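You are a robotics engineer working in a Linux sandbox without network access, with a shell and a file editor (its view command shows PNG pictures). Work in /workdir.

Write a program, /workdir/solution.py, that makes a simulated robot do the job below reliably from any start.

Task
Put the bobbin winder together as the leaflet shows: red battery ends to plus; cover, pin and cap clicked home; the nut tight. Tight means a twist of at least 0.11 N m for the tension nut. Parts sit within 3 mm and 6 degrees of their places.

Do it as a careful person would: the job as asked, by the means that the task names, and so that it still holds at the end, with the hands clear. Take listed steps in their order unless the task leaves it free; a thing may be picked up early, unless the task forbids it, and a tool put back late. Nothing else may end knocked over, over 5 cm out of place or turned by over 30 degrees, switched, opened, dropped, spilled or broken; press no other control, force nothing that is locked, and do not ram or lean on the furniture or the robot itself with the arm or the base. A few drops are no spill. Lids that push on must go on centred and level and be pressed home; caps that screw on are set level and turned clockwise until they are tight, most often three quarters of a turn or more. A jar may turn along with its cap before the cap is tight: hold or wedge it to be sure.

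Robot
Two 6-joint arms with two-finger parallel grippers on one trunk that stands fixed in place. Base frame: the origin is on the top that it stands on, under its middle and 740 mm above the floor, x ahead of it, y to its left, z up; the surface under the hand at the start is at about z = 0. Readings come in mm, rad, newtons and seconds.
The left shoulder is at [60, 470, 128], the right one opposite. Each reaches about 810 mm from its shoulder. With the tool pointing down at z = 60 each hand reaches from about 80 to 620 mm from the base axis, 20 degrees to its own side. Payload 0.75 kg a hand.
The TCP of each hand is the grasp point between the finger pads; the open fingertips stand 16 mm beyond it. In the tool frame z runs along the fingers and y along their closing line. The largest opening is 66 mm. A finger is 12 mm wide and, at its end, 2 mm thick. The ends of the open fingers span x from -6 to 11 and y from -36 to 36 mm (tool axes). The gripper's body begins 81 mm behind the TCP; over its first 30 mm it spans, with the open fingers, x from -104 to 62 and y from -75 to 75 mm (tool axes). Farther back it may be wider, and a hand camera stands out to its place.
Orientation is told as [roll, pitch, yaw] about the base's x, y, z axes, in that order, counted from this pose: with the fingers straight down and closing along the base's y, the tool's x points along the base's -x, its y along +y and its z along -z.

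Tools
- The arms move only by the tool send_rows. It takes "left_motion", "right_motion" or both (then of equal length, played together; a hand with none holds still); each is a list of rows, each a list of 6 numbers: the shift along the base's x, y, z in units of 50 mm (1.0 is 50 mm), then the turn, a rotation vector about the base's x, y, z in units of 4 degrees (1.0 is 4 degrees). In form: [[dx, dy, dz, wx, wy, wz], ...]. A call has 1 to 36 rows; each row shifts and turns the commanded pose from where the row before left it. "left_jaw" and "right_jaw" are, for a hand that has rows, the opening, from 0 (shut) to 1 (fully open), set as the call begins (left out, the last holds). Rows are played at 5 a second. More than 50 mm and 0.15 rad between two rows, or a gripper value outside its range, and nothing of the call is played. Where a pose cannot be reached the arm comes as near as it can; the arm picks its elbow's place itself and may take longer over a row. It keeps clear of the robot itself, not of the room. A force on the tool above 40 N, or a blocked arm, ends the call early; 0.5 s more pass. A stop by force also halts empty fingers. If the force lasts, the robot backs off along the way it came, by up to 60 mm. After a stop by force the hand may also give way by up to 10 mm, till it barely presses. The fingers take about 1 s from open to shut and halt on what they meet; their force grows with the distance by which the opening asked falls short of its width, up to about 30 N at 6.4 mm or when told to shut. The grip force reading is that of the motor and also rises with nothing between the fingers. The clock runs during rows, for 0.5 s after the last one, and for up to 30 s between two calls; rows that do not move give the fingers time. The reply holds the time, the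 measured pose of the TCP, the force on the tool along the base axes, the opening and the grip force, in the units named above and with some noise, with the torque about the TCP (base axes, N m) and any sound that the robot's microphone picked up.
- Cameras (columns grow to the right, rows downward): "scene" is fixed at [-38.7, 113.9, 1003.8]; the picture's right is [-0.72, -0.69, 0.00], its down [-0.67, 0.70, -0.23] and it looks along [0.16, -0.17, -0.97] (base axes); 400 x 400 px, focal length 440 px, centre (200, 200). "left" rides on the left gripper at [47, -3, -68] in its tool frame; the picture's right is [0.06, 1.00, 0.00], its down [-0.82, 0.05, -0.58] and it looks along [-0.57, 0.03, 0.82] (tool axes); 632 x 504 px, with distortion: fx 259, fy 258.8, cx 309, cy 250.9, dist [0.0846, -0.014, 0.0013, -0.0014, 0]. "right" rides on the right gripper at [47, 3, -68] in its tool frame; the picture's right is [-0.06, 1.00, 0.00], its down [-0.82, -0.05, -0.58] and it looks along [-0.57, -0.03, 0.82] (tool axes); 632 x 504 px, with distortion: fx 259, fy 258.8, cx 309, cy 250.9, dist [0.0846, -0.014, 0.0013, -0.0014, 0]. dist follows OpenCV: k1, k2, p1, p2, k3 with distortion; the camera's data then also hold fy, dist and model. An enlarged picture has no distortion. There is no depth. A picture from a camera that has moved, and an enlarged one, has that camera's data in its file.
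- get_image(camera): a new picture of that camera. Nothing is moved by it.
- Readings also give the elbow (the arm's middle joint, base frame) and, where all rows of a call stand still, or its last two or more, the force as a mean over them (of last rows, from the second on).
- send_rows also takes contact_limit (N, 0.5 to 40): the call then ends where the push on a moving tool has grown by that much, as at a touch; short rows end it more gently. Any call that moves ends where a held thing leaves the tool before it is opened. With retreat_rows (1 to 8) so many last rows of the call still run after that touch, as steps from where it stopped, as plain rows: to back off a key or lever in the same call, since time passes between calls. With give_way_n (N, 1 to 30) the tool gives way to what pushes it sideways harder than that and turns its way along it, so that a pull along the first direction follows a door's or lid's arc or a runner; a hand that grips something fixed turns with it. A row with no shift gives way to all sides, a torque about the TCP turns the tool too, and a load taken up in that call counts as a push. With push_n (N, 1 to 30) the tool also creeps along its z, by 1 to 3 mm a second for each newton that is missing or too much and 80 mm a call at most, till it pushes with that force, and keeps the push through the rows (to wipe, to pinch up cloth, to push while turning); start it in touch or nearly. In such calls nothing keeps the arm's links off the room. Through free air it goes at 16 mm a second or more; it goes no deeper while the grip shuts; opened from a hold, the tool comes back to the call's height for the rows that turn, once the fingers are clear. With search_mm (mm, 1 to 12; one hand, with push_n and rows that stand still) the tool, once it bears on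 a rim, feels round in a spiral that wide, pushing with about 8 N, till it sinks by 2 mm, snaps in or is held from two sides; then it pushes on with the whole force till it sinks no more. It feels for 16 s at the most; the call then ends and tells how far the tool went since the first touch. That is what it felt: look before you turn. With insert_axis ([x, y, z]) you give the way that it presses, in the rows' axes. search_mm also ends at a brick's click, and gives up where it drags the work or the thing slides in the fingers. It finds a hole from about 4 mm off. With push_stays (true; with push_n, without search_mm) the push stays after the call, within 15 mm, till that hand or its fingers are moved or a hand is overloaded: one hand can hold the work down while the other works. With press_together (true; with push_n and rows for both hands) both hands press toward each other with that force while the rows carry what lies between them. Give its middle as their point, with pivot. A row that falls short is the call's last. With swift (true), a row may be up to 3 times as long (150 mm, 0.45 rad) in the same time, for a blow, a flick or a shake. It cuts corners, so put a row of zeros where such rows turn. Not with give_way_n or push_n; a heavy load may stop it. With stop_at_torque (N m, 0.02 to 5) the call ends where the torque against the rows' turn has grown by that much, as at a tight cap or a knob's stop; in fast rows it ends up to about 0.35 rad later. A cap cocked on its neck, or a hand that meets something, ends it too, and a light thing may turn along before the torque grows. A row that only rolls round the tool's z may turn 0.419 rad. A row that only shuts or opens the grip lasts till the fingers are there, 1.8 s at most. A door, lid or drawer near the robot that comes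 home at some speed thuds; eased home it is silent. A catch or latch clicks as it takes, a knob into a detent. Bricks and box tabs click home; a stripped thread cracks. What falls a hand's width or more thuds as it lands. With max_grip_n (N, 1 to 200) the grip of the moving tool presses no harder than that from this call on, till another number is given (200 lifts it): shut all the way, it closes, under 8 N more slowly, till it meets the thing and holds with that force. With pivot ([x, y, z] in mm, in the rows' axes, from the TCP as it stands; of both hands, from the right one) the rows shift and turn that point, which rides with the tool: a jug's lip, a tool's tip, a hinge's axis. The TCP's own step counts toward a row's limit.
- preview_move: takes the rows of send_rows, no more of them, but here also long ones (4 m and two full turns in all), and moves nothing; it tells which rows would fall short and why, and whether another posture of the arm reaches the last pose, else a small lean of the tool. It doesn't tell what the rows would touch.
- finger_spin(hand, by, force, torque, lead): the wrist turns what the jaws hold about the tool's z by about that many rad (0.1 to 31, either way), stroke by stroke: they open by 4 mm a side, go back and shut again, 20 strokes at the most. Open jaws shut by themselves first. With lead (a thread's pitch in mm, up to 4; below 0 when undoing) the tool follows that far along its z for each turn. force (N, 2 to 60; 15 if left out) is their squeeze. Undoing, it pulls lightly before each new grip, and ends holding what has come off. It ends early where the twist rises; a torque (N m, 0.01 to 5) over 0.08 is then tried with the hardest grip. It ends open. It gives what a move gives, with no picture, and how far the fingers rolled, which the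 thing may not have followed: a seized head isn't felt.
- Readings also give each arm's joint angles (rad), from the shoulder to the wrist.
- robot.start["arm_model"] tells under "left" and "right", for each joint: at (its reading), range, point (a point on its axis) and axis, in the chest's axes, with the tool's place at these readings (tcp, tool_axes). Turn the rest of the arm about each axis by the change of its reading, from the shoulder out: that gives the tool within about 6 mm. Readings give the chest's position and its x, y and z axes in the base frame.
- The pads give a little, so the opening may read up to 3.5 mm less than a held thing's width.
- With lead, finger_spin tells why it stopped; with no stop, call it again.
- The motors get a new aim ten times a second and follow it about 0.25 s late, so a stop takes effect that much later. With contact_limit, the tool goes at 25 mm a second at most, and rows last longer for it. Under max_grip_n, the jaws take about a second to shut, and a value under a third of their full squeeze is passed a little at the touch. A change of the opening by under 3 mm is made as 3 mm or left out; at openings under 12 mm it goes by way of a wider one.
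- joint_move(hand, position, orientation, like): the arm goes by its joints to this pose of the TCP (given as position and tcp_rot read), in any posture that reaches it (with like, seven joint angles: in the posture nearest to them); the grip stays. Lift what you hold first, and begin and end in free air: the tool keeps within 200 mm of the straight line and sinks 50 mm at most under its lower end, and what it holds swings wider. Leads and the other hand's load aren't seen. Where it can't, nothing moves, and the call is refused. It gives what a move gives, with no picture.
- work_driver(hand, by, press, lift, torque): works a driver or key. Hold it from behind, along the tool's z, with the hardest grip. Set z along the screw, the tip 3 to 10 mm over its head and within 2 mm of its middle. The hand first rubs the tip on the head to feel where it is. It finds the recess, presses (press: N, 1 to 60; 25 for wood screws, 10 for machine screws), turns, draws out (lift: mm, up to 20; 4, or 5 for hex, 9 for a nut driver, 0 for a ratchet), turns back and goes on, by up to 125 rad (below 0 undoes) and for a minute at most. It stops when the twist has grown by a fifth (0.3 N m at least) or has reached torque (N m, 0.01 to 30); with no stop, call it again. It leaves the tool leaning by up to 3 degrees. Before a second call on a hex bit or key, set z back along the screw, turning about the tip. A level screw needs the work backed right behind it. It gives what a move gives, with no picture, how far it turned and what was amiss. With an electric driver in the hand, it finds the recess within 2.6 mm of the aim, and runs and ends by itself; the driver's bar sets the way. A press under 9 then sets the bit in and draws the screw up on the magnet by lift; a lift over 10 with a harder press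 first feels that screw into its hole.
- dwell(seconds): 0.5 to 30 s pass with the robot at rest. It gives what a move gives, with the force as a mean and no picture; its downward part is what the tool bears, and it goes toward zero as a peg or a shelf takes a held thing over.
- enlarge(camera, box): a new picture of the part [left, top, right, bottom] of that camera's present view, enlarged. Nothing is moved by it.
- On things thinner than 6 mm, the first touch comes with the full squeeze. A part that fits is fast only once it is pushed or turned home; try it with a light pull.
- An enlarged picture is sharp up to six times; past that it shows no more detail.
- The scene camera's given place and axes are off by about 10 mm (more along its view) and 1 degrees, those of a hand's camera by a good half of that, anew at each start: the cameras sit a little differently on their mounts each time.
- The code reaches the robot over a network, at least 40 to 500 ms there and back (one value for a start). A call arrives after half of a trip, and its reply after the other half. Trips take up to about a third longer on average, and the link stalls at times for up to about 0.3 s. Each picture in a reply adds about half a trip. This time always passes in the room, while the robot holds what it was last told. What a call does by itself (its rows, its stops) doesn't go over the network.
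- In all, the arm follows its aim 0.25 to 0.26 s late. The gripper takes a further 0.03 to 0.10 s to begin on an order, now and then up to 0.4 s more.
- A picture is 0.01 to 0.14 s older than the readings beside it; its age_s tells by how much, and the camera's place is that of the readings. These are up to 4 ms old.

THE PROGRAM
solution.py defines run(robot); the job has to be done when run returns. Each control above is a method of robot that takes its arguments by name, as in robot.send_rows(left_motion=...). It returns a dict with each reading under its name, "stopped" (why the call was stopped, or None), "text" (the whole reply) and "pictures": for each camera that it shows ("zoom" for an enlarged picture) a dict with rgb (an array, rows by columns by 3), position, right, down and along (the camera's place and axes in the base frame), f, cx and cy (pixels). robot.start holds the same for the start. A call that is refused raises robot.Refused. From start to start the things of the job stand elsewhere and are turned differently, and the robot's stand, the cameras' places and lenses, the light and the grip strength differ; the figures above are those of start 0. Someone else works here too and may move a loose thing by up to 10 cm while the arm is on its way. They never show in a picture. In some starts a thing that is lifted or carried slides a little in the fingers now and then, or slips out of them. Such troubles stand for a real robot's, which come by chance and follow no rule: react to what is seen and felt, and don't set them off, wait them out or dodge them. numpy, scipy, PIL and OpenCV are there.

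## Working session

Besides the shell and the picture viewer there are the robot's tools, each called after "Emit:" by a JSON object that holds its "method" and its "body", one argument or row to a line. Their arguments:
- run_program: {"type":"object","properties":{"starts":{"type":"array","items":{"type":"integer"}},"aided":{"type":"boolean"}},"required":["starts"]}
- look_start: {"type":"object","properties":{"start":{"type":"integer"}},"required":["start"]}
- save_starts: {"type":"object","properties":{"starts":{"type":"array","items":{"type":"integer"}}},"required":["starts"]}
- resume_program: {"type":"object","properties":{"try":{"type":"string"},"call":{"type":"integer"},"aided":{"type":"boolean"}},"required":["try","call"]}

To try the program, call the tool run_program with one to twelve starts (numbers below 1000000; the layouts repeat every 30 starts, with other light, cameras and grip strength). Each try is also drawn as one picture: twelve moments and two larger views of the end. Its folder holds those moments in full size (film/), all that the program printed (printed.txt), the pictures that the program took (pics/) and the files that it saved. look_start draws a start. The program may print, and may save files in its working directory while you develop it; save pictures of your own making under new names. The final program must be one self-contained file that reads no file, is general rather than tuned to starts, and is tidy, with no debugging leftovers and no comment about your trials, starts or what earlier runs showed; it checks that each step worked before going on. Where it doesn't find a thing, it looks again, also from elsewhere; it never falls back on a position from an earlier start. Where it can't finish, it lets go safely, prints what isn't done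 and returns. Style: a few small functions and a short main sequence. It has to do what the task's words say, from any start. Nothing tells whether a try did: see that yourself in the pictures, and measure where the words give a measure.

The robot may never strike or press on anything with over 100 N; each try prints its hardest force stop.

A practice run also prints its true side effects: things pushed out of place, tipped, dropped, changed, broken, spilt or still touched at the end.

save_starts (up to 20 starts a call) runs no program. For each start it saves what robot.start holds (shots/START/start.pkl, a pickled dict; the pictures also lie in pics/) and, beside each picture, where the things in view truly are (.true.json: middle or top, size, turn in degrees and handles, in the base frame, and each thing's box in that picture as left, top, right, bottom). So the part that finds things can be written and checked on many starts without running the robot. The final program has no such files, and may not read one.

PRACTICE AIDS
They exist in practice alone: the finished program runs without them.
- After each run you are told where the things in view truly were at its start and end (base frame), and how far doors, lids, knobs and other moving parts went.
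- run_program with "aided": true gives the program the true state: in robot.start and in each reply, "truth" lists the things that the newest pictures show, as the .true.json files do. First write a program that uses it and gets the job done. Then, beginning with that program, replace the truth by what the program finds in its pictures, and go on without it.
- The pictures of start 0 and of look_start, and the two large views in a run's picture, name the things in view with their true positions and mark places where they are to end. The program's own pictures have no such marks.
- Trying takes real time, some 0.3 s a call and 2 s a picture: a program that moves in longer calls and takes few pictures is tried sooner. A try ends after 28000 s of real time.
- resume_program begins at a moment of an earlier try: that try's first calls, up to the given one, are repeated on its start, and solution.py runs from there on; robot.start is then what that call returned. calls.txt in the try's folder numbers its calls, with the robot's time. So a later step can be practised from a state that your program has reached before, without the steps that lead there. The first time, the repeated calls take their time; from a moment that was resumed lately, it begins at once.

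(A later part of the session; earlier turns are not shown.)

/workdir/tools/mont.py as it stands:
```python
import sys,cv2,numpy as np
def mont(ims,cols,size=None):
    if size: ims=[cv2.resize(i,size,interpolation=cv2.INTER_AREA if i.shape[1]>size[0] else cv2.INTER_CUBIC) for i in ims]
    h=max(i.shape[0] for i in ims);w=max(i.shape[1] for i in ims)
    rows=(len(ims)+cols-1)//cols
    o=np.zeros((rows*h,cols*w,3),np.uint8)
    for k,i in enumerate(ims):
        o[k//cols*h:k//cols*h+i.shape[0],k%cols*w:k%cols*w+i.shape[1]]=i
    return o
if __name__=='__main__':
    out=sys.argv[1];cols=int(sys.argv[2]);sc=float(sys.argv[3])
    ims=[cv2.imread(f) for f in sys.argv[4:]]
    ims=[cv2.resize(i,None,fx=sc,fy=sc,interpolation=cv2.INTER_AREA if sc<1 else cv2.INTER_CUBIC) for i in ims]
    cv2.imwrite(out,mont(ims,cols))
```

View /workdir/view/a.png

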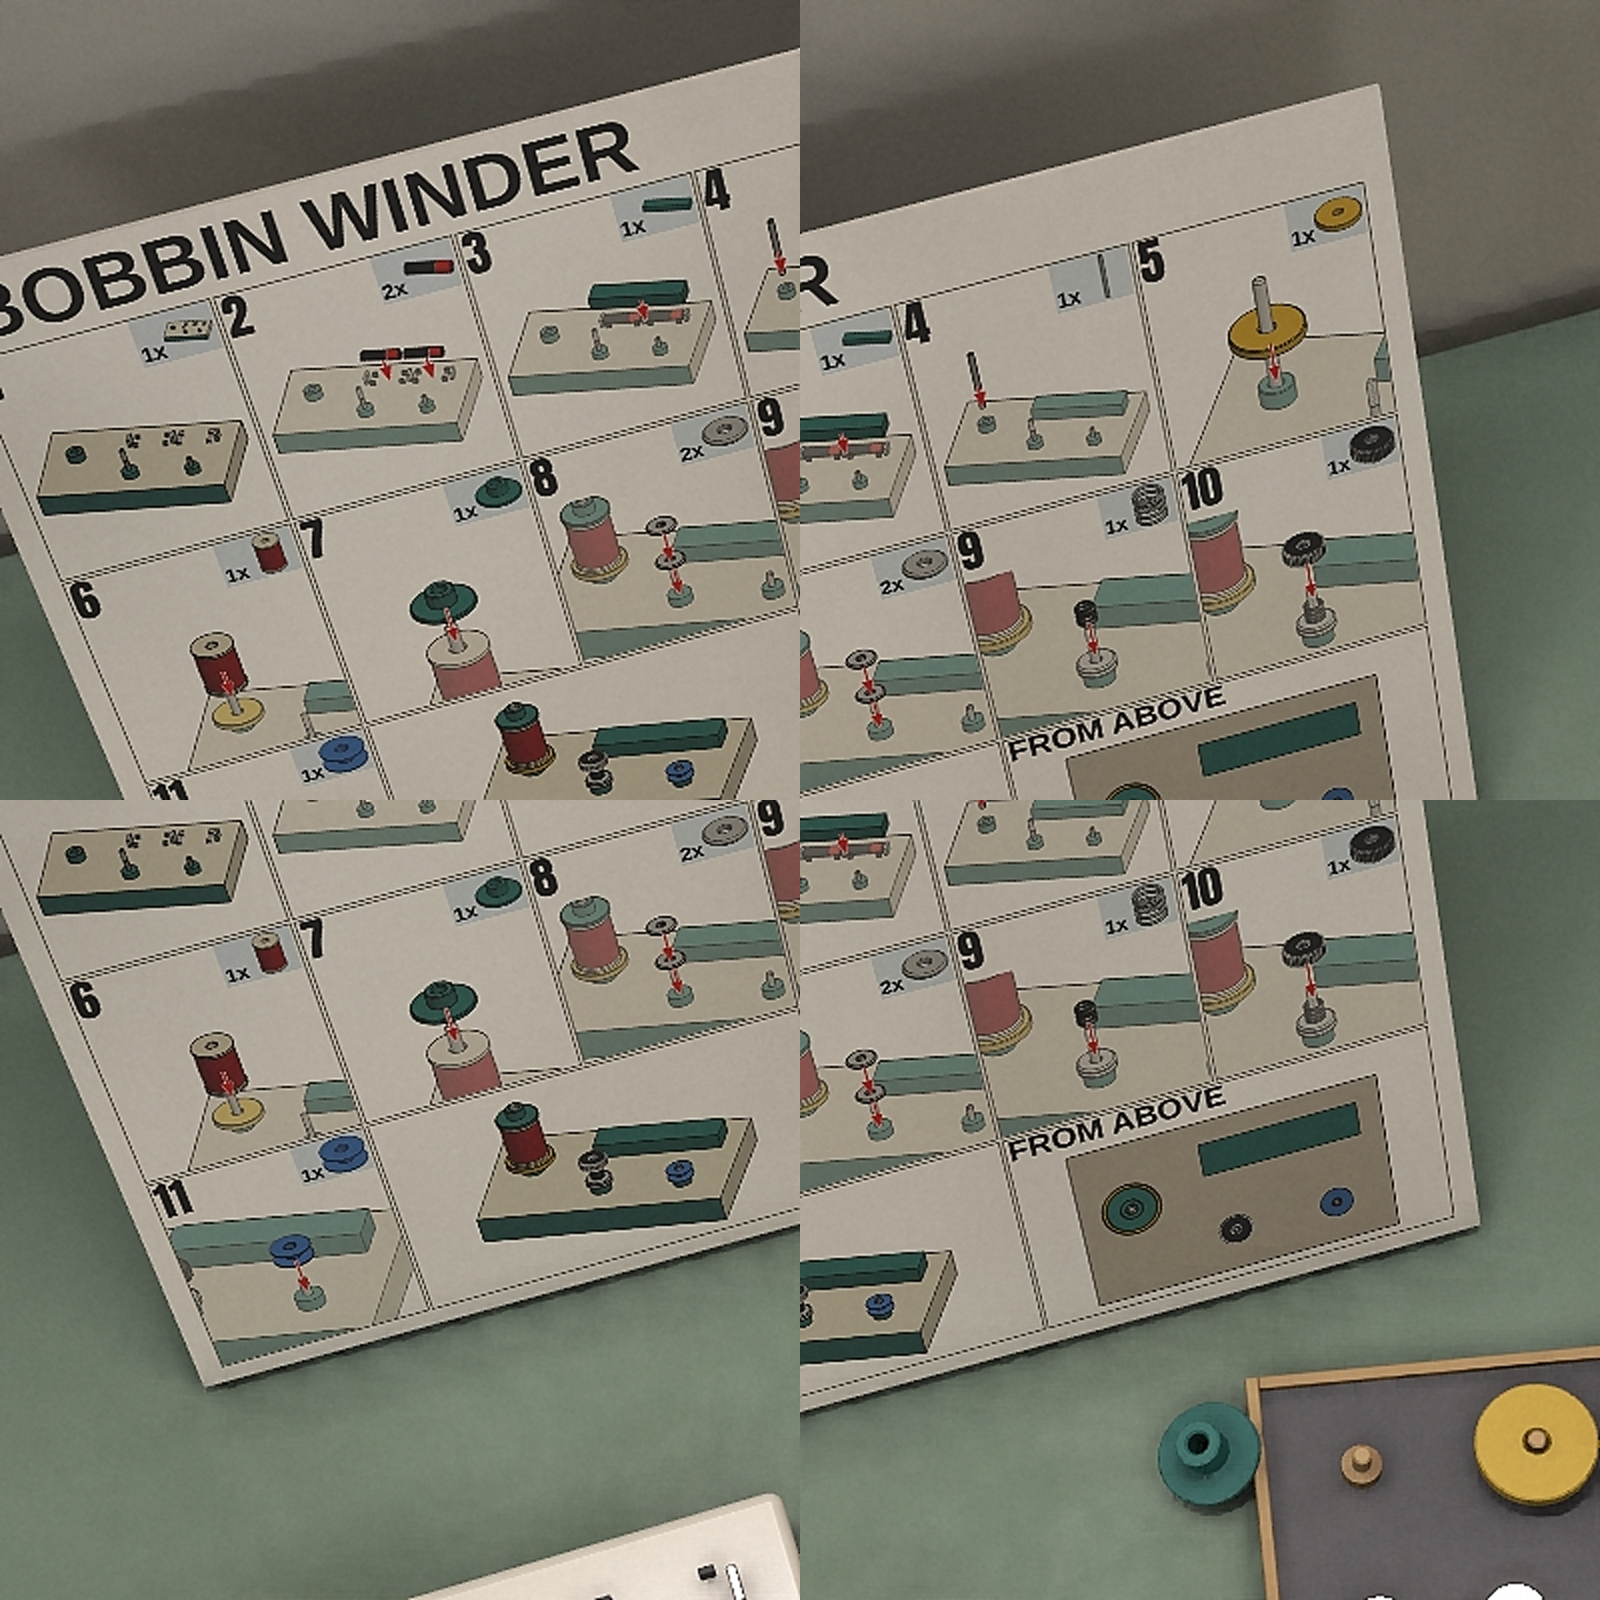

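```bash
cd /workdir; cat > solution.py <<'E'
import numpy as np, cv2, pickle
def proj(c,p):
    d=np.array(p,float)-c['position']
    return np.array([d@c['right'],d@c['down']])/(d@c['along'])*c['f']+[c['cx'],c['cy']]
def run(robot):
    T=robot.start['truth']
    print(type(T), T if not isinstance(T,dict) else {k:len(v) for k,v in T.items()})
    r=robot.send_rows(left_motion=[[0.2,0.8,0.2,0,0,0]]*9, right_motion=[[0,-0.5,0.1,0,0,0]]*9)
    r=robot.get_image(camera='scene')
    c=r['pictures']['scene']
    T=r['truth']
    if isinstance(T,dict): T=T.get('things',T)
    b=[t for t in T if 'body' in t['name']][0]
    y=np.radians(b['yaw']);ax=np.array([np.cos(y),np.sin(y),0])
    t=[t for t in T if 'tray' in t['name']][0]
    pts=[np.array(b['centre'])+ax*d for d in(-55,55)]+[np.array(t['centre'])+[dx,dy,0] for dx in(-60,65) for dy in(-70,70)]
    for p in pts:
        u=proj(c,p);h=36
        u=np.clip(u,h,400-h)
        robot.enlarge(camera='scene',box=[int(u[0]-h),int(u[1]-h),int(u[0]+h),int(u[1]+h)])
E
```

```text
(no output)
```

Emit:
{"method": "run_program", "body": {
  "starts": [8],
  "aided": true
}}

```text
start 8: the program ran to its end; ended at 4 s after 8 calls; force stops 0; side effects: none; picture: runs/004_start8/film.png
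truly, at the start (base frame, mm): bobbin winder body middle [190.0, 206.0, 42.0], turned 74.0 degrees; battery middle [159.0, -50.0, 15.0], turned 162.0 degrees; battery middle [104.0, -50.0, 15.0], turned 162.0 degrees; spool rest middle [284.0, -105.0, 19.0], turned -90.0 degrees; piecing thread spool middle [424.0, -247.0, 28.0], turned -14.0 degrees; tension disc middle [219.0, -40.0, 18.0], turned -90.0 degrees; tension disc middle [219.0, -90.0, 18.0], turned -90.0 degrees; tension spring middle [175.0, -119.0, 15.0], turned 23.0 degrees; large bobbin middle [219.0, -240.0, 20.0], turned -90.0 degrees; battery cover middle [129.0, -190.0, 18.0], turned -90.0 degrees; spool pin middle [284.0, -240.0, 57.0], turned -90.0 degrees; spool cap middle [270.0, -13.0, 18.0], turned 109.0 degrees; tension nut middle [192.0, -194.0, 16.0], turned 137.0 degrees; bobbin winder leaflet middle [482.0, 50.0, 133.0], turned -92.0 degrees; grey parts tray middle [194.0, -140.0, 13.0], turned -90.0 degrees
truly, at the end (base frame, mm): bobbin winder body middle [190.0, 206.0, 42.0], turned 74.0 degrees; battery middle [159.0, -50.0, 15.0], turned 162.0 degrees; battery middle [104.0, -50.0, 15.0], turned 162.0 degrees; spool rest middle [284.0, -105.0, 19.0], turned -90.0 degrees; piecing thread spool middle [424.0, -247.0, 28.0], turned -14.0 degrees; tension disc middle [219.0, -40.0, 18.0], turned -90.0 degrees; tension disc middle [219.0, -90.0, 18.0], turned -90.0 degrees; tension spring middle [175.0, -119.0, 15.0], turned 23.0 degrees; large bobbin middle [219.0, -240.0, 20.0], turned -90.0 degrees; battery cover middle [129.0, -190.0, 18.0], turned -90.0 degrees; spool pin middle [284.0, -240.0, 57.0], turned -90.0 degrees; spool cap middle [270.0, -13.0, 18.0], turned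 109.0 degrees; tension nut middle [192.0, -194.0, 16.0], turned 137.0 degrees; grey parts tray middle [194.0, -140.0, 13.0], turned -90.0 degrees
<class 'list'> [{'name': 'bobbin winder body', 'centre': [190.0, 206.0, 42.0], 'size': [240.0, 140.0, 84.0], 'yaw': 74.0, 'tilt': 0, 'foot_top_z': [0.0, 84.0]}, {'name': 'battery', 'centre': [159.0, -50.0, 15.0], 'size': [14.0, 14.0, 50.0], 'yaw': 162.0, 'tilt': 90, 'foot_top_z': [8.0, 22.0]}, {'name': 'battery', 'centre': [104.0, -50.0, 15.0], 'size': [14.0, 14.0, 50.0], 'yaw': 162.0, 'tilt': 90, 'foot_top_z': [8.0, 22.0]}, {'name': 'spool rest', 'centre': [284.0, -105.0, 19.0], 'size': [46.0, 46.0, 7.0], 'yaw': -90.0, 'tilt': 0, 'foot_top_z': [15.0, 22.0]}, {'name': 'piecing thread spool', 'centre': [424.0, -247.0, 28.0], 'size': [38.0, 38.0, 56.0], 'yaw': -14.0, 'tilt': 0, 'foot_top_z': [0.0, 56.0]}, {'name': 'tension disc', 'centre': [219.0, -40.0, 18.0], 'size': [25.0, 25.0, 4.0], 'yaw': -90.0, 'tilt': 0, 'foot_top_z': [16.0, 20.0]}, {'name': 'tension disc', 'centre': [219.0, -90.0, 18.0], 'size': [25.0, 25.0, 4.0], 'yaw': -90.0, 'tilt': 0, 'foot_top_z': [16.0, 20.0]}, {'name': 'tension spring', 'centre': [175.0, -119.0, 15.0], 'size': [12.0, 12.0, 14.0], 'yaw': 23.0, 'tilt': 0, 'foot_top_z': [8.0, 22.0]}, {'name': 'large bobbin', 'centre': [219.0, -240.0, 20.0], 'size': [25.0, 25.0, 11.0], 'yaw': -90.0, 'tilt': 0, 'foot_top_z': [14.0, 25.0]}, {'name': 'battery cover', 'centre': [129.0, -190.0, 18.0], 'size': [123.0, 29.0, 19.0], 'yaw': -90.0, 'tilt': 0, 'foot_top_z': [8.0, 27.0]}, {'name': 'spool pin', 'centre': [284.0, -240.0, 57.0], 'size': [7.0, 7.0, 98.0], 'yaw': -90.0, 'tilt': 0, 'foot_top_z': [8.0, 106.0]}, {'name': 'spool cap', 'centre': [270.0, -13.0, 18.0], 'size': [40.0, 40.0, 16.0], 'yaw': 109.0, 'tilt': 6, 'foot_top_z':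 [7.0, 29.0]}, {'name': 'tension nut', 'centre': [192.0, -194.0, 16.0], 'size': [27.0, 27.0, 15.0], 'yaw': 137.0, 'tilt': 0, 'foot_top_z': [8.0, 23.0]}, {'name': 'bobbin winder leaflet', 'centre': [482.0, 50.0, 133.0], 'size': [420.0, 193.0, 265.0], 'yaw': -92.0, 'tilt': 0, 'foot_top_z': [0.0, 265.0]}, {'name': 'grey parts tray', 'centre': [194.0, -140.0, 13.0], 'size': [280.0, 260.0, 25.0], 'yaw': -90.0, 'tilt': 0, 'foot_top_z': [0.0, 25.0]}]
```

```bash
cd /workdir; python3 tools/mont.py view/a.png 3 1.4 $(ls runs/004_start8/pics/*zoom*.png)
```

```text
(no output)
```

View /workdir/view/a.png

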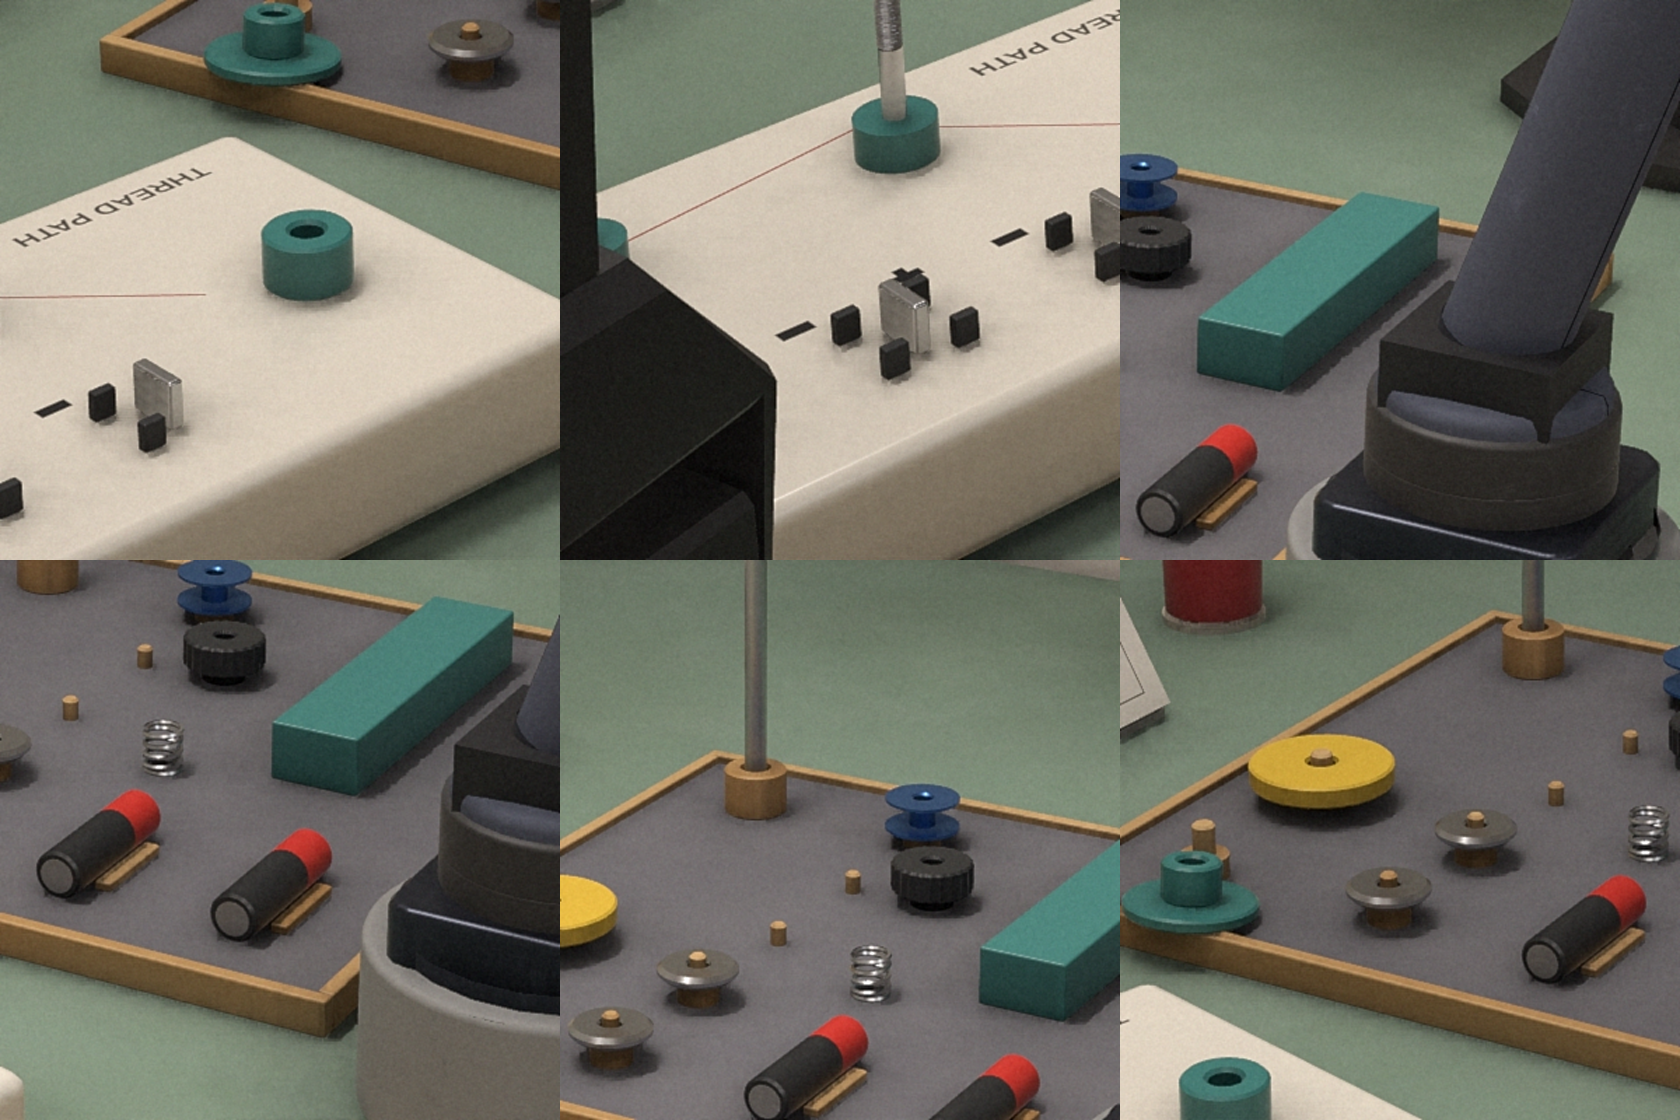

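```bash
cd /workdir; python3 - <<'E'
import pickle,numpy as np
np.set_printoptions(precision=3,suppress=True,linewidth=200)
for s in list(range(0,16))+[30,31,32]:
    d=pickle.load(open(f'shots/{s}/start.pkl','rb'))
    p=d['pictures']
    m=d['arm_model']
    c=p['left']
    A=np.array(m['left']['tool_axes'])
    print(s,m['left']['point'][1],m['right']['point'][1],d['chest position'],'L',np.round(d['left_position']),'R',np.round(d['right_position']),'cam',np.round(p['scene']['position']),p['scene']['f'],p['scene']['rgb'].shape[:2])
    print('    ',[(p[k]['f'],p[k].get('fy'),p[k]['cx'],p[k]['cy'],p[k].get('dist'),p[k].get('model'),p[k]['rgb'].shape[:2]) for k in('left',)], p['right']['f'], A@(c['position']-np.array(d['left_position'])), A@c['along'])
E
```

```text
0 [60.0, 470.0, 0.0] [60.0, -470.0, 0.0] [-0.1, 0.1, 128.2] L [339. 104. 255.] R [ 283. -213.  312.] cam [ -39.  114. 1004.] 439.7 (400, 400)
     [(259.0, 258.8, 309.0, 250.9, array([ 0.085, -0.014,  0.001, -0.001,  0.   ]), 'radial', (504, 632))] 259.0 [ 47.741  -2.261 -69.019] [-0.573  0.035  0.819]
1 [60.0, 470.0, 0.0] [60.0, -470.0, 0.0] [-0.1, -0.1, 128.0] L [397. 469. 303.] R [ 360. -410.  308.] cam [-189.  324. 1387.] 549.5 (400, 400)
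     [(259.0, 258.8, 309.0, 250.9, array([ 0.085, -0.014,  0.001, -0.001,  0.   ]), 'radial', (504, 632))] 259.0 [ 46.411  -3.046 -69.402] [-0.574  0.034  0.818]
2 [60.0, 470.0, 0.0] [60.0, -470.0, 0.0] [0.0, -0.1, 127.9] L [332. 125. 260.] R [ 313. -166.  277.] cam [-133.  550.  760.] 459.2 (400, 400)
     [(259.0, 258.8, 309.0, 250.9, array([ 0.085, -0.014,  0.001, -0.001,  0.   ]), 'radial', (504, 632))] 259.0 [ 46.41   -3.106 -69.684] [-0.574  0.033  0.818]
3 [60.0, 470.0, 0.0] [60.0, -470.0, 0.0] [0.1, -0.1, 128.1] L [287.  46. 265.] R [ 403. -305.  226.] cam [ -58.   52. 1018.] 478.1 (400, 400)
     [(259.0, 258.8, 309.0, 250.9, array([ 0.085, -0.014,  0.001, -0.001,  0.   ]), 'radial', (504, 632))] 259.0 [ 46.598  -2.985 -68.973] [-0.574  0.034  0.818]
4 [60.0, 470.0, 0.0] [60.0, -470.0, 0.0] [0.2, -0.1, 127.9] L [290.   7. 226.] R [ 397. -432.  284.] cam [-239.  -29. 1339.] 549.5 (400, 400)
     [(259.0, 258.8, 309.0, 250.9, array([ 0.085, -0.014,  0.001, -0.001,  0.   ]), 'radial', (504, 632))] 259.0 [ 46.63   -3.136 -69.016] [-0.575  0.035  0.817]
5 [60.0, 470.0, 0.0] [60.0, -470.0, 0.0] [0.1, 0.1, 127.8] L [338. 106. 249.] R [ 320. -152.  257.] cam [ -46.  100. 1296.] 549.5 (400, 400)
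     [(259.0, 258.8, 309.0, 250.9, array([ 0.085, -0.014,  0.001, -0.001,  0.   ]), 'radial', (504, 632))] 259.0 [ 48.095  -3.386 -69.365] [-0.574  0.035  0.818]
6 [60.0, 470.0, 0.0] [60.0, -470.0, 0.0] [-0.1, -0.0, 127.9] L [396. 470. 205.] R [ 312. -279.  337.] cam [-219.  -66. 1407.] 549.5 (400, 400)
     [(259.0, 258.8, 309.0, 250.9, array([ 0.085, -0.014,  0.001, -0.001,  0.   ]), 'radial', (504, 632))] 259.0 [ 47.831  -2.9   -69.272] [-0.574  0.034  0.818]
7 [60.0, 470.0, 0.0] [60.0, -470.0, 0.0] [0.1, 0.0, 128.0] L [345.  81. 224.] R [ 359. -214.  226.] cam [-162.   10. 1000.] 513.0 (400, 400)
     [(259.0, 258.8, 309.0, 250.9, array([ 0.085, -0.014,  0.001, -0.001,  0.   ]), 'radial', (504, 632))] 259.0 [ 47.398  -2.227 -69.386] [-0.574  0.035  0.818]
8 [60.0, 470.0, 0.0] [60.0, -470.0, 0.0] [0.2, 0.0, 128.0] L [274.  98. 281.] R [ 302. -185.  296.] cam [-270.  754.  437.] 447.3 (400, 400)
     [(259.0, 258.8, 309.0, 250.9, array([ 0.085, -0.014,  0.001, -0.001,  0.   ]), 'radial', (504, 632))] 259.0 [ 47.566  -3.223 -69.39 ] [-0.575  0.035  0.818]
9 [60.0, 470.0, 0.0] [60.0, -470.0, 0.0] [0.0, -0.1, 127.9] L [276.  87. 280.] R [ 306. -178.  266.] cam [-480.  775.  843.] 549.5 (400, 400)
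     [(259.0, 258.8, 309.0, 250.9, array([ 0.085, -0.014,  0.001, -0.001,  0.   ]), 'radial', (504, 632))] 259.0 [ 46.457  -2.056 -69.426] [-0.573  0.036  0.819]
10 [60.0, 470.0, 0.0] [60.0, -470.0, 0.0] [-0.0, 0.1, 128.0] L [345.  84. 255.] R [ 354. -223.  227.] cam [ -78.   93. 1350.] 549.5 (400, 400)
     [(259.0, 258.8, 309.0, 250.9, array([ 0.085, -0.014,  0.001, -0.001,  0.   ]), 'radial', (504, 632))] 259.0 [ 46.773  -2.072 -69.609] [-0.572  0.034  0.819]
11 [60.0, 470.0, 0.0] [60.0, -470.0, 0.0] [-0.0, 0.1, 128.0] L [290.   8. 224.] R [ 280. -217.  320.] cam [-119.   87.  910.] 519.1 (400, 400)
     [(259.0, 258.8, 309.0, 250.9, array([ 0.085, -0.014,  0.001, -0.001,  0.   ]), 'radial', (504, 632))] 259.0 [ 47.037  -2.067 -69.48 ] [-0.574  0.034  0.818]
12 [60.0, 470.0, 0.0] [60.0, -470.0, 0.0] [0.1, 0.2, 128.1] L [343.  91. 225.] R [ 320. -152.  226.] cam [-133.   15.  990.] 495.8 (400, 400)
     [(259.0, 258.8, 309.0, 250.9, array([ 0.085, -0.014,  0.001, -0.001,  0.   ]), 'radial', (504, 632))] 259.0 [ 46.861  -3.423 -69.274] [-0.576  0.032  0.817]
13 [60.0, 470.0, 0.0] [60.0, -470.0, 0.0] [-0.0, 0.1, 128.1] L [350.  58. 225.] R [ 349. -231.  228.] cam [ -56. -204.  937.] 416.8 (400, 400)
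     [(259.0, 258.8, 309.0, 250.9, array([ 0.085, -0.014,  0.001, -0.001,  0.   ]), 'radial', (504, 632))] 259.0 [ 46.656  -3.539 -69.566] [-0.574  0.033  0.818]
14 [60.0, 470.0, 0.0] [60.0, -470.0, 0.0] [0.2, 0.2, 128.0] L [290.  17. 224.] R [ 348. -232.  257.] cam [-295. -152. 1370.] 549.5 (400, 400)
     [(259.0, 258.8, 309.0, 250.9, array([ 0.085, -0.014,  0.001, -0.001,  0.   ]), 'radial', (504, 632))] 259.0 [ 46.393  -3.466 -69.829] [-0.574  0.034  0.818]
15 [60.0, 470.0, 0.0] [60.0, -470.0, 0.0] [-0.1, -0.0, 128.0] L [336. 114. 225.] R [ 316. -161.  226.] cam [-235.  436.  772.] 418.5 (400, 400)
     [(259.0, 258.8, 309.0, 250.9, array([ 0.085, -0.014,  0.001, -0.001,  0.   ]), 'radial', (504, 632))] 259.0 [ 47.852  -2.891 -69.556] [-0.574  0.034  0.818]
30 [60.0, 470.0, 0.0] [60.0, -470.0, 0.0] [-0.1, 0.1, 128.2] L [349.  66. 225.] R [ 356. -220.  227.] cam [-258.  598.  630.] 484.2 (400, 400)
     [(259.0, 258.8, 309.0, 250.9, array([ 0.085, -0.014,  0.001, -0.001,  0.   ]), 'radial', (504, 632))] 259.0 [ 47.664  -2.111 -69.407] [-0.574  0.034  0.818]
31 [60.0, 470.0, 0.0] [60.0, -470.0, 0.0] [-0.0, -0.1, 127.9] L [396. 470. 205.] R [ 364. -467.  312.] cam [-170. -207. 1427.] 549.5 (400, 400)
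     [(259.0, 258.8, 309.0, 250.9, array([ 0.085, -0.014,  0.001, -0.001,  0.   ]), 'radial', (504, 632))] 259.0 [ 46.381  -3.529 -69.458] [-0.574  0.035  0.818]
32 [60.0, 470.0, 0.0] [60.0, -470.0, 0.0] [-0.1, 0.1, 128.0] L [341.  98. 225.] R [ 354. -223.  226.] cam [-528.  624.  906.] 549.5 (400, 400)
     [(259.0, 258.8, 309.0, 250.9, array([ 0.085, -0.014,  0.001, -0.001,  0.   ]), 'radial', (504, 632))] 259.0 [ 47.756  -3.128 -69.447] [-0.574  0.034  0.818]
```

```bash
cd /workdir; mkdir -p dev; cat > dev/base0.py <<'E'
import numpy as np, cv2, pickle, time
from scipy.spatial.transform import Rotation as Rot
np.set_printoptions(precision=2,suppress=True,linewidth=200)
R0=np.diag([-1.,1,-1])
LOG=[]
def Rof(rpy): return Rot.from_euler('xyz',rpy).as_matrix()@R0
class Arm:
    def __init__(s,robot,h):
        s.robot,s.h=robot,h; s.upd(robot.start); s.cp,s.cR=s.p.copy(),s.R.copy()
    def upd(s,r):
        s.r=r; s.p=np.array(r[s.h+'_position']); s.R=Rof(r[s.h+'_tcp_rot']); s.q=np.array(r[s.h+'_joint angles']); s.f=np.array(r[s.h+'_force']); s.w=r[s.h+'_width']
    def step(s,d,w=(0,0,0),n=None,still=0,jaw=None,**k):
        d=np.array(d,float);w=np.array(w,float)
        n=n or int(max(1,np.ceil(np.linalg.norm(d)/30),np.ceil(np.linalg.norm(w)/0.12)))
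        rows=[list(d/n/50)+list(np.degrees(w)/n/4)]*n+[[0]*6]*still
        a={s.h+'_motion':rows}
        if jaw is not None: a[s.h+'_jaw']=jaw
        r=s.robot.send_rows(**a,**k); s.upd(r)
        s.cp=s.cp+d; s.cR=Rot.from_rotvec(w).as_matrix()@s.cR
        if r['stopped']: print('STOP',r['stopped'])
        return r
    def go(s,p,rpy=(0,0,0),**k):
        return s.step(np.array(p)-s.cp,Rot.from_matrix(Rof(np.radians(rpy))@s.cR.T).as_rotvec(),**k)
    def pic(s,tag=''):
        r=s.robot.get_image(camera=s.h); c=dict(r['pictures'][s.h]); c.update(hand=s.h,q=s.q,p=s.p,R=s.R,w=s.w,tag=tag,truth=r.get('truth')); LOG.append(c); return c
    def zoom(s,box,tag=''):
        r=s.robot.enlarge(camera=s.h,box=box); c=dict(r['pictures']['zoom']); c.update(hand=s.h,q=s.q,p=s.p,R=s.R,w=s.w,tag=tag,box=box); LOG.append(c); return c
    def err(s): return s.p-s.cp, np.degrees(Rot.from_matrix(s.R@s.cR.T).as_rotvec())
def thing(robot,n,i=0): return [t for t in robot.start['truth'] if n in t['name']][i]
def dump(robot):
    pickle.dump((LOG,robot.start.get('truth'),robot.start.get('arm_model')),open('log.pkl','wb'))
E
cat > dev/e1.py <<'E'
def run(robot):
    import os; print(os.getcwd(), os.path.exists('/workdir/dev'))
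    L,R=Arm(robot,'left'),Arm(robot,'right')
    b=np.array(thing(robot,'body')['centre']); t=np.array(thing(robot,'tray')['centre'])
    L.go([b[0],b[1],200],(0,0,-45)); print(L.err(),L.f)
    for i in range(2): L.step([0,0,0]); print('zero',L.err(),L.f)
    for d in([1,0,0],[-1,0,0],[0,1,0],[0,-1,0],[0,0,-1],[0,0,1]):
        o=[]
        for i in range(10): p=L.p.copy(); L.step(d); o.append(np.round(L.p-p,1).tolist())
        print(d,o,L.err(),L.f)
    print(robot.get_image(camera='left').keys())
    for yaw in(-135,-45,45):
        for z,back in((200,90),(110,40)):
            a=np.radians(yaw)
            L.go([b[0]+back*np.cos(a),b[1]+back*np.sin(a),z],(0,0,yaw)); print(L.err()); L.pic()
    L.go([250,350,250],(0,0,-45))
    for yaw in(-45,45,135):
        for z,back in((260,90),(140,40)):
            a=np.radians(yaw)
            R.go([t[0]+back*np.cos(a),t[1]+back*np.sin(a),z],(0,0,yaw)); print(R.err()); R.pic()
    R.step([0,0,0],jaw=0,still=5); R.pic()
    c=R.zoom([260,170,360,270]); print({k:v for k,v in c.items() if k!='rgb'},c['rgb'].shape)
    dump(robot)
E
cat dev/base0.py dev/e1.py > solution.py
```

```text
(no output)
```

Emit:
{"method": "run_program", "body": {
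  "starts": [7],
  "aided": true
}}

```text
start 7: the program ran to its end; ended at 85 s after 92 calls; force stops 0; side effects: none; picture: runs/005_start7/film.png
truly, at the start (base frame, mm): bobbin winder body middle [145.0, 189.0, 42.0], turned -93.0 degrees; battery middle [159.0, -50.0, 15.0], turned 130.0 degrees; battery middle [104.0, -50.0, 15.0], turned 130.0 degrees; spool rest middle [284.0, -105.0, 19.0], turned -90.0 degrees; piecing thread spool middle [371.0, -292.0, 28.0], turned -48.0 degrees; tension disc middle [219.0, -40.0, 18.0], turned -90.0 degrees; tension disc middle [219.0, -90.0, 18.0], turned -90.0 degrees; tension spring middle [170.0, -165.0, 15.0], turned -174.0 degrees; large bobbin middle [219.0, -240.0, 20.0], turned -90.0 degrees; battery cover middle [129.0, -190.0, 18.0], turned -90.0 degrees; spool pin middle [284.0, -240.0, 57.0], turned -90.0 degrees; spool cap middle [300.0, 118.0, 8.0], turned -2.0 degrees; tension nut middle [219.0, -190.0, 16.0], turned -90.0 degrees; bobbin winder leaflet middle [443.0, -25.0, 133.0], turned -91.0 degrees; grey parts tray middle [194.0, -140.0, 13.0], turned -90.0 degrees
truly, at the end (base frame, mm): bobbin winder body middle [145.0, 189.0, 42.0], turned -93.0 degrees; battery middle [159.0, -50.0, 15.0], turned 130.0 degrees; battery middle [104.0, -50.0, 15.0], turned 130.0 degrees; spool rest middle [284.0, -105.0, 19.0], turned -90.0 degrees; piecing thread spool middle [371.0, -292.0, 28.0], turned -48.0 degrees; tension disc middle [219.0, -40.0, 18.0], turned -90.0 degrees; tension disc middle [219.0, -90.0, 18.0], turned -90.0 degrees; tension spring middle [170.0, -165.0, 15.0], turned -174.0 degrees; large bobbin middle [219.0, -240.0, 20.0], turned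 -90.0 degrees; battery cover middle [129.0, -190.0, 18.0], turned -90.0 degrees; spool cap middle [300.0, 118.0, 8.0], turned -2.0 degrees; tension nut middle [219.0, -190.0, 16.0], turned -90.0 degrees; grey parts tray middle [194.0, -140.0, 13.0], turned -90.0 degrees; bobbin winder leaflet middle [443.0, -25.0, 133.0], turned -91.0 degrees
-0.5, -0.1, 0.0], [-1.9, -0.5, 0.0], [-0.5, 0.0, 0.1]] (array([ 0.7, -0.5,  3.8]), array([0.16, 0.57, 0.02])) [ 1.9 -3.7 -0.6]
[0, 1, 0] [[-0.1, 0.0, 0.0], [-0.3, 1.5, -0.4], [-0.1, 0.3, 0.2], [-0.3, 1.4, -0.4], [-0.4, 1.4, 0.7], [-0.1, 1.2, -0.1], [0.3, 0.8, 0.6], [0.1, 0.8, -0.3], [-0.3, 0.8, 0.0], [-0.1, 1.2, -0.4]] (array([-0.6, -1.1,  3.7]), array([0.16, 0.57, 0.08])) [ 1.4 -4.4  1.3]
[0, -1, 0] [[0.0, 0.9, 0.1], [0.0, 0.0, 0.1], [0.0, 0.0, 0.1], [0.1, -0.2, 0.1], [0.2, -1.3, 1.8], [0.1, -0.5, 0.6], [0.0, -0.2, 0.2], [-0.1, -1.2, -0.3], [0.0, -0.3, 0.1], [-0.2, -1.3, -0.1]] (array([-0.5,  4.8,  6.4]), array([-0.45,  0.45, -0.03])) [-1.2  4.5 -1.4]
[0, 0, -1] [[0.0, -0.4, 0.0], [0.0, -0.5, 0.1], [0.2, -1.1, -0.5], [-0.5, -0.8, -0.1], [0.4, -0.7, 0.2], [-0.6, 0.0, -1.4], [0.4, 0.0, -1.0], [0.0, 0.0, -0.9], [0.1, -0.1, -0.7], [-0.3, -0.5, -0.8]] (array([-0.8,  0.7, 11.3]), array([-1.09,  0.2 , -0.04])) [ 0.  -0.6  1.9]
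[0, 0, 1] [[-0.1, 0.3, -0.5], [0.3, 0.1, 0.0], [0.0, 0.1, 0.0], [-0.2, 0.8, 0.0], [-0.1, 0.3, 0.5], [-0.3, 0.4, 0.8], [0.0, 0.2, 0.5], [0.3, -0.9, 1.2], [-0.1, 0.0, 0.2], [-0.1, 0.2, 1.5]] (array([-1.1,  2.2,  5.5]), array([-0.57,  0.41, -0.04])) [-0.4  3.6 -3.1]
dict_keys(['stopped', 'text', 'taken', 'truth', 'pictures'])
(array([45.44, 49.14,  7.  ]), array([ 0.04,  0.98, 64.41]))
(array([40.58, 44.08, 11.2 ]), array([-0.05,  1.13, 64.01]))
(array([42.76, 48.24,  6.2 ]), array([-0.84, -0.42, 63.22]))
(array([44.72, 45.18,  3.5 ]), array([ 0.55, -0.56, 64.02]))
(array([44.46, 46.36, -0.9 ]), array([ 2.67, -0.76, 63.22]))
(array([46.22, 48.62, 13.  ]), array([ 0.71, -1.22, 63.97]))
(array([ 3.76,  3.54, -4.1 ]), array([-1.17, -0.29,  0.3 ]))
(array([ 0.62, -0.82,  8.6 ]), array([-0.28, -1.01,  0.08]))
(array([-1.04, -1.54,  1.  ]), array([ 0.41,  0.32, -0.42]))
(array([-0.48, -0.08, -6.3 ]), array([-1.05,  0.89, -0.02]))
(array([ 17.94,  -7.44, -22.8 ]), array([ -1.27,   1.14, -17.2 ]))
(array([ 14.68,  -7.48, -22.4 ]), array([ -1.76,   1.41, -16.81]))
{'position': array([ 202. , -161.2,  184. ]), 'right': array([-0.91, -0.42,  0.04]), 'down': array([-0.33,  0.76,  0.57]), 'along': array([-0.27,  0.5 , -0.82]), 'f': 1312.4, 'cx': 310.7, 'cy': 407.5, 'age_s': 0.086, 'hand': 'right', 'q': array([ 1.23,  0.12,  0.  ,  1.8 ,  0.02,  1.25, -0.84]), 'p': array([ 180.3, -120.1,  115.4]), 'R': array([[ 0.47, -0.88, -0.03],
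       [-0.88, -0.47, -0.02],
       [ 0.  ,  0.04, -1.  ]]), 'w': 0.0, 'tag': '', 'box': [260, 170, 360, 270]} (504, 632, 3)
```

```bash
cd /workdir; head -c 2500 runs/005_start7/printed.txt; ls runs/005_start7; python3 tools/mont.py view/a.png 3 0.8 $(ls runs/005_start7/pics/0[6-9]*.png | grep -v 000_ | tail -14 | head -12)
```

```text
/workdir/runs/005_start7 True
(array([ 1.2, -2.9,  4.7]), array([0.4 , 0.57, 0.48])) [ 0.6 -4.6  3. ]
zero (array([ 0. , -2.1,  3.9]), array([0.4 , 0.57, 0.2 ])) [ 2.6 -4.8  2.3]
zero (array([ 0. , -2. ,  3.8]), array([0.4 , 0.57, 0.2 ])) [ 1.5 -4.2  1.2]
[1, 0, 0] [[-0.1, 0.1, 0.1], [0.3, 0.9, -0.6], [2.2, 0.6, 0.0], [0.5, 0.3, -0.1], [1.7, 0.5, 0.3], [0.4, 0.2, 0.0], [0.1, -0.2, -0.1], [1.4, 0.6, 0.0], [0.1, 0.0, 0.0], [1.3, 0.3, 0.4]] (array([-2.1,  1.3,  3.8]), array([0.28, 0.61, 0.02])) [-0.6  0.5 -1.3]
[-1, 0, 0] [[0.3, 0.0, 0.1], [-0.1, -0.1, 0.0], [-0.9, -0.1, 0.1], [-1.0, -0.5, -0.4], [-1.0, -0.1, 0.3], [-0.9, -0.2, -0.1], [-0.7, -0.2, -0.1], [-0.5, -0.1, 0.0], [-1.9, -0.5, 0.0], [-0.5, 0.0, 0.1]] (array([ 0.7, -0.5,  3.8]), array([0.16, 0.57, 0.02])) [ 1.9 -3.7 -0.6]
[0, 1, 0] [[-0.1, 0.0, 0.0], [-0.3, 1.5, -0.4], [-0.1, 0.3, 0.2], [-0.3, 1.4, -0.4], [-0.4, 1.4, 0.7], [-0.1, 1.2, -0.1], [0.3, 0.8, 0.6], [0.1, 0.8, -0.3], [-0.3, 0.8, 0.0], [-0.1, 1.2, -0.4]] (array([-0.6, -1.1,  3.7]), array([0.16, 0.57, 0.08])) [ 1.4 -4.4  1.3]
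[0, -1, 0] [[0.0, 0.9, 0.1], [0.0, 0.0, 0.1], [0.0, 0.0, 0.1], [0.1, -0.2, 0.1], [0.2, -1.3, 1.8], [0.1, -0.5, 0.6], [0.0, -0.2, 0.2], [-0.1, -1.2, -0.3], [0.0, -0.3, 0.1], [-0.2, -1.3, -0.1]] (array([-0.5,  4.8,  6.4]), array([-0.45,  0.45, -0.03])) [-1.2  4.5 -1.4]
[0, 0, -1] [[0.0, -0.4, 0.0], [0.0, -0.5, 0.1], [0.2, -1.1, -0.5], [-0.5, -0.8, -0.1], [0.4, -0.7, 0.2], [-0.6, 0.0, -1.4], [0.4, 0.0, -1.0], [0.0, 0.0, -0.9], [0.1, -0.1, -0.7], [-0.3, -0.5, -0.8]] (array([-0.8,  0.7, 11.3]), array([-1.09,  0.2 , -0.04])) [ 0.  -0.6  1.9]
[0, 0, 1] [[-0.1, 0.3, -0.5], [0.3, 0.1, 0.0], [0.0, 0.1, 0.0], [-0.2, 0.8, 0.0], [-0.1, 0.3, 0.5], [-0.3, 0.4, 0.8], [0.0, 0.2, 0.5], [0.3, -0.9, 1.2], [-0.1, 0.0, 0.2], [-0.1, 0.2, 1.5]] (array([-1.1,  2.2,  5.5]), array([-0.57,  0.41, -0.04])) [-0.4  3.6 -3.1]
dict_keys(['stopped', 'text', 'taken', 'truth', 'pictures'])
(array([45.44, 49.14,  7.  ]), array([ 0.04,  0.98, 64.41]))
(array([40.58, 44.08, 11.2 ]), array([-0.05,  1.13, 64.01]))
(array([42.76, 48.24,  6.2 ]), array([-0.84, -0.42, 63.22]))
(array([44.72, 45.18,  3.5 ]), array([ 0.55, -0.56, 64.02]))
(array([44.46, 46.36, -0.9 ]), array([ 2.67, -0.76, 63.22]))
(array([46.22, 48.62, 13.  ]), array([ 0.71, -1.22, 63.97]))
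(array([ 3.76,  3.54, -4.1 ]), array([-1.17, -0.29,  0.3 ]))
(array([ 0.62, -0.82,  8.6 ]), array([-0.28, -1.01,  0.08]))
(array([-1.04, -1.54,  1.  ]), array([ 0.41,  0.32, -0.42]))
(array([-0.48, -0.08, -6.3 ]),calls.txt
film
film.png
log.pkl
pics
printed.txt
solution.py
```

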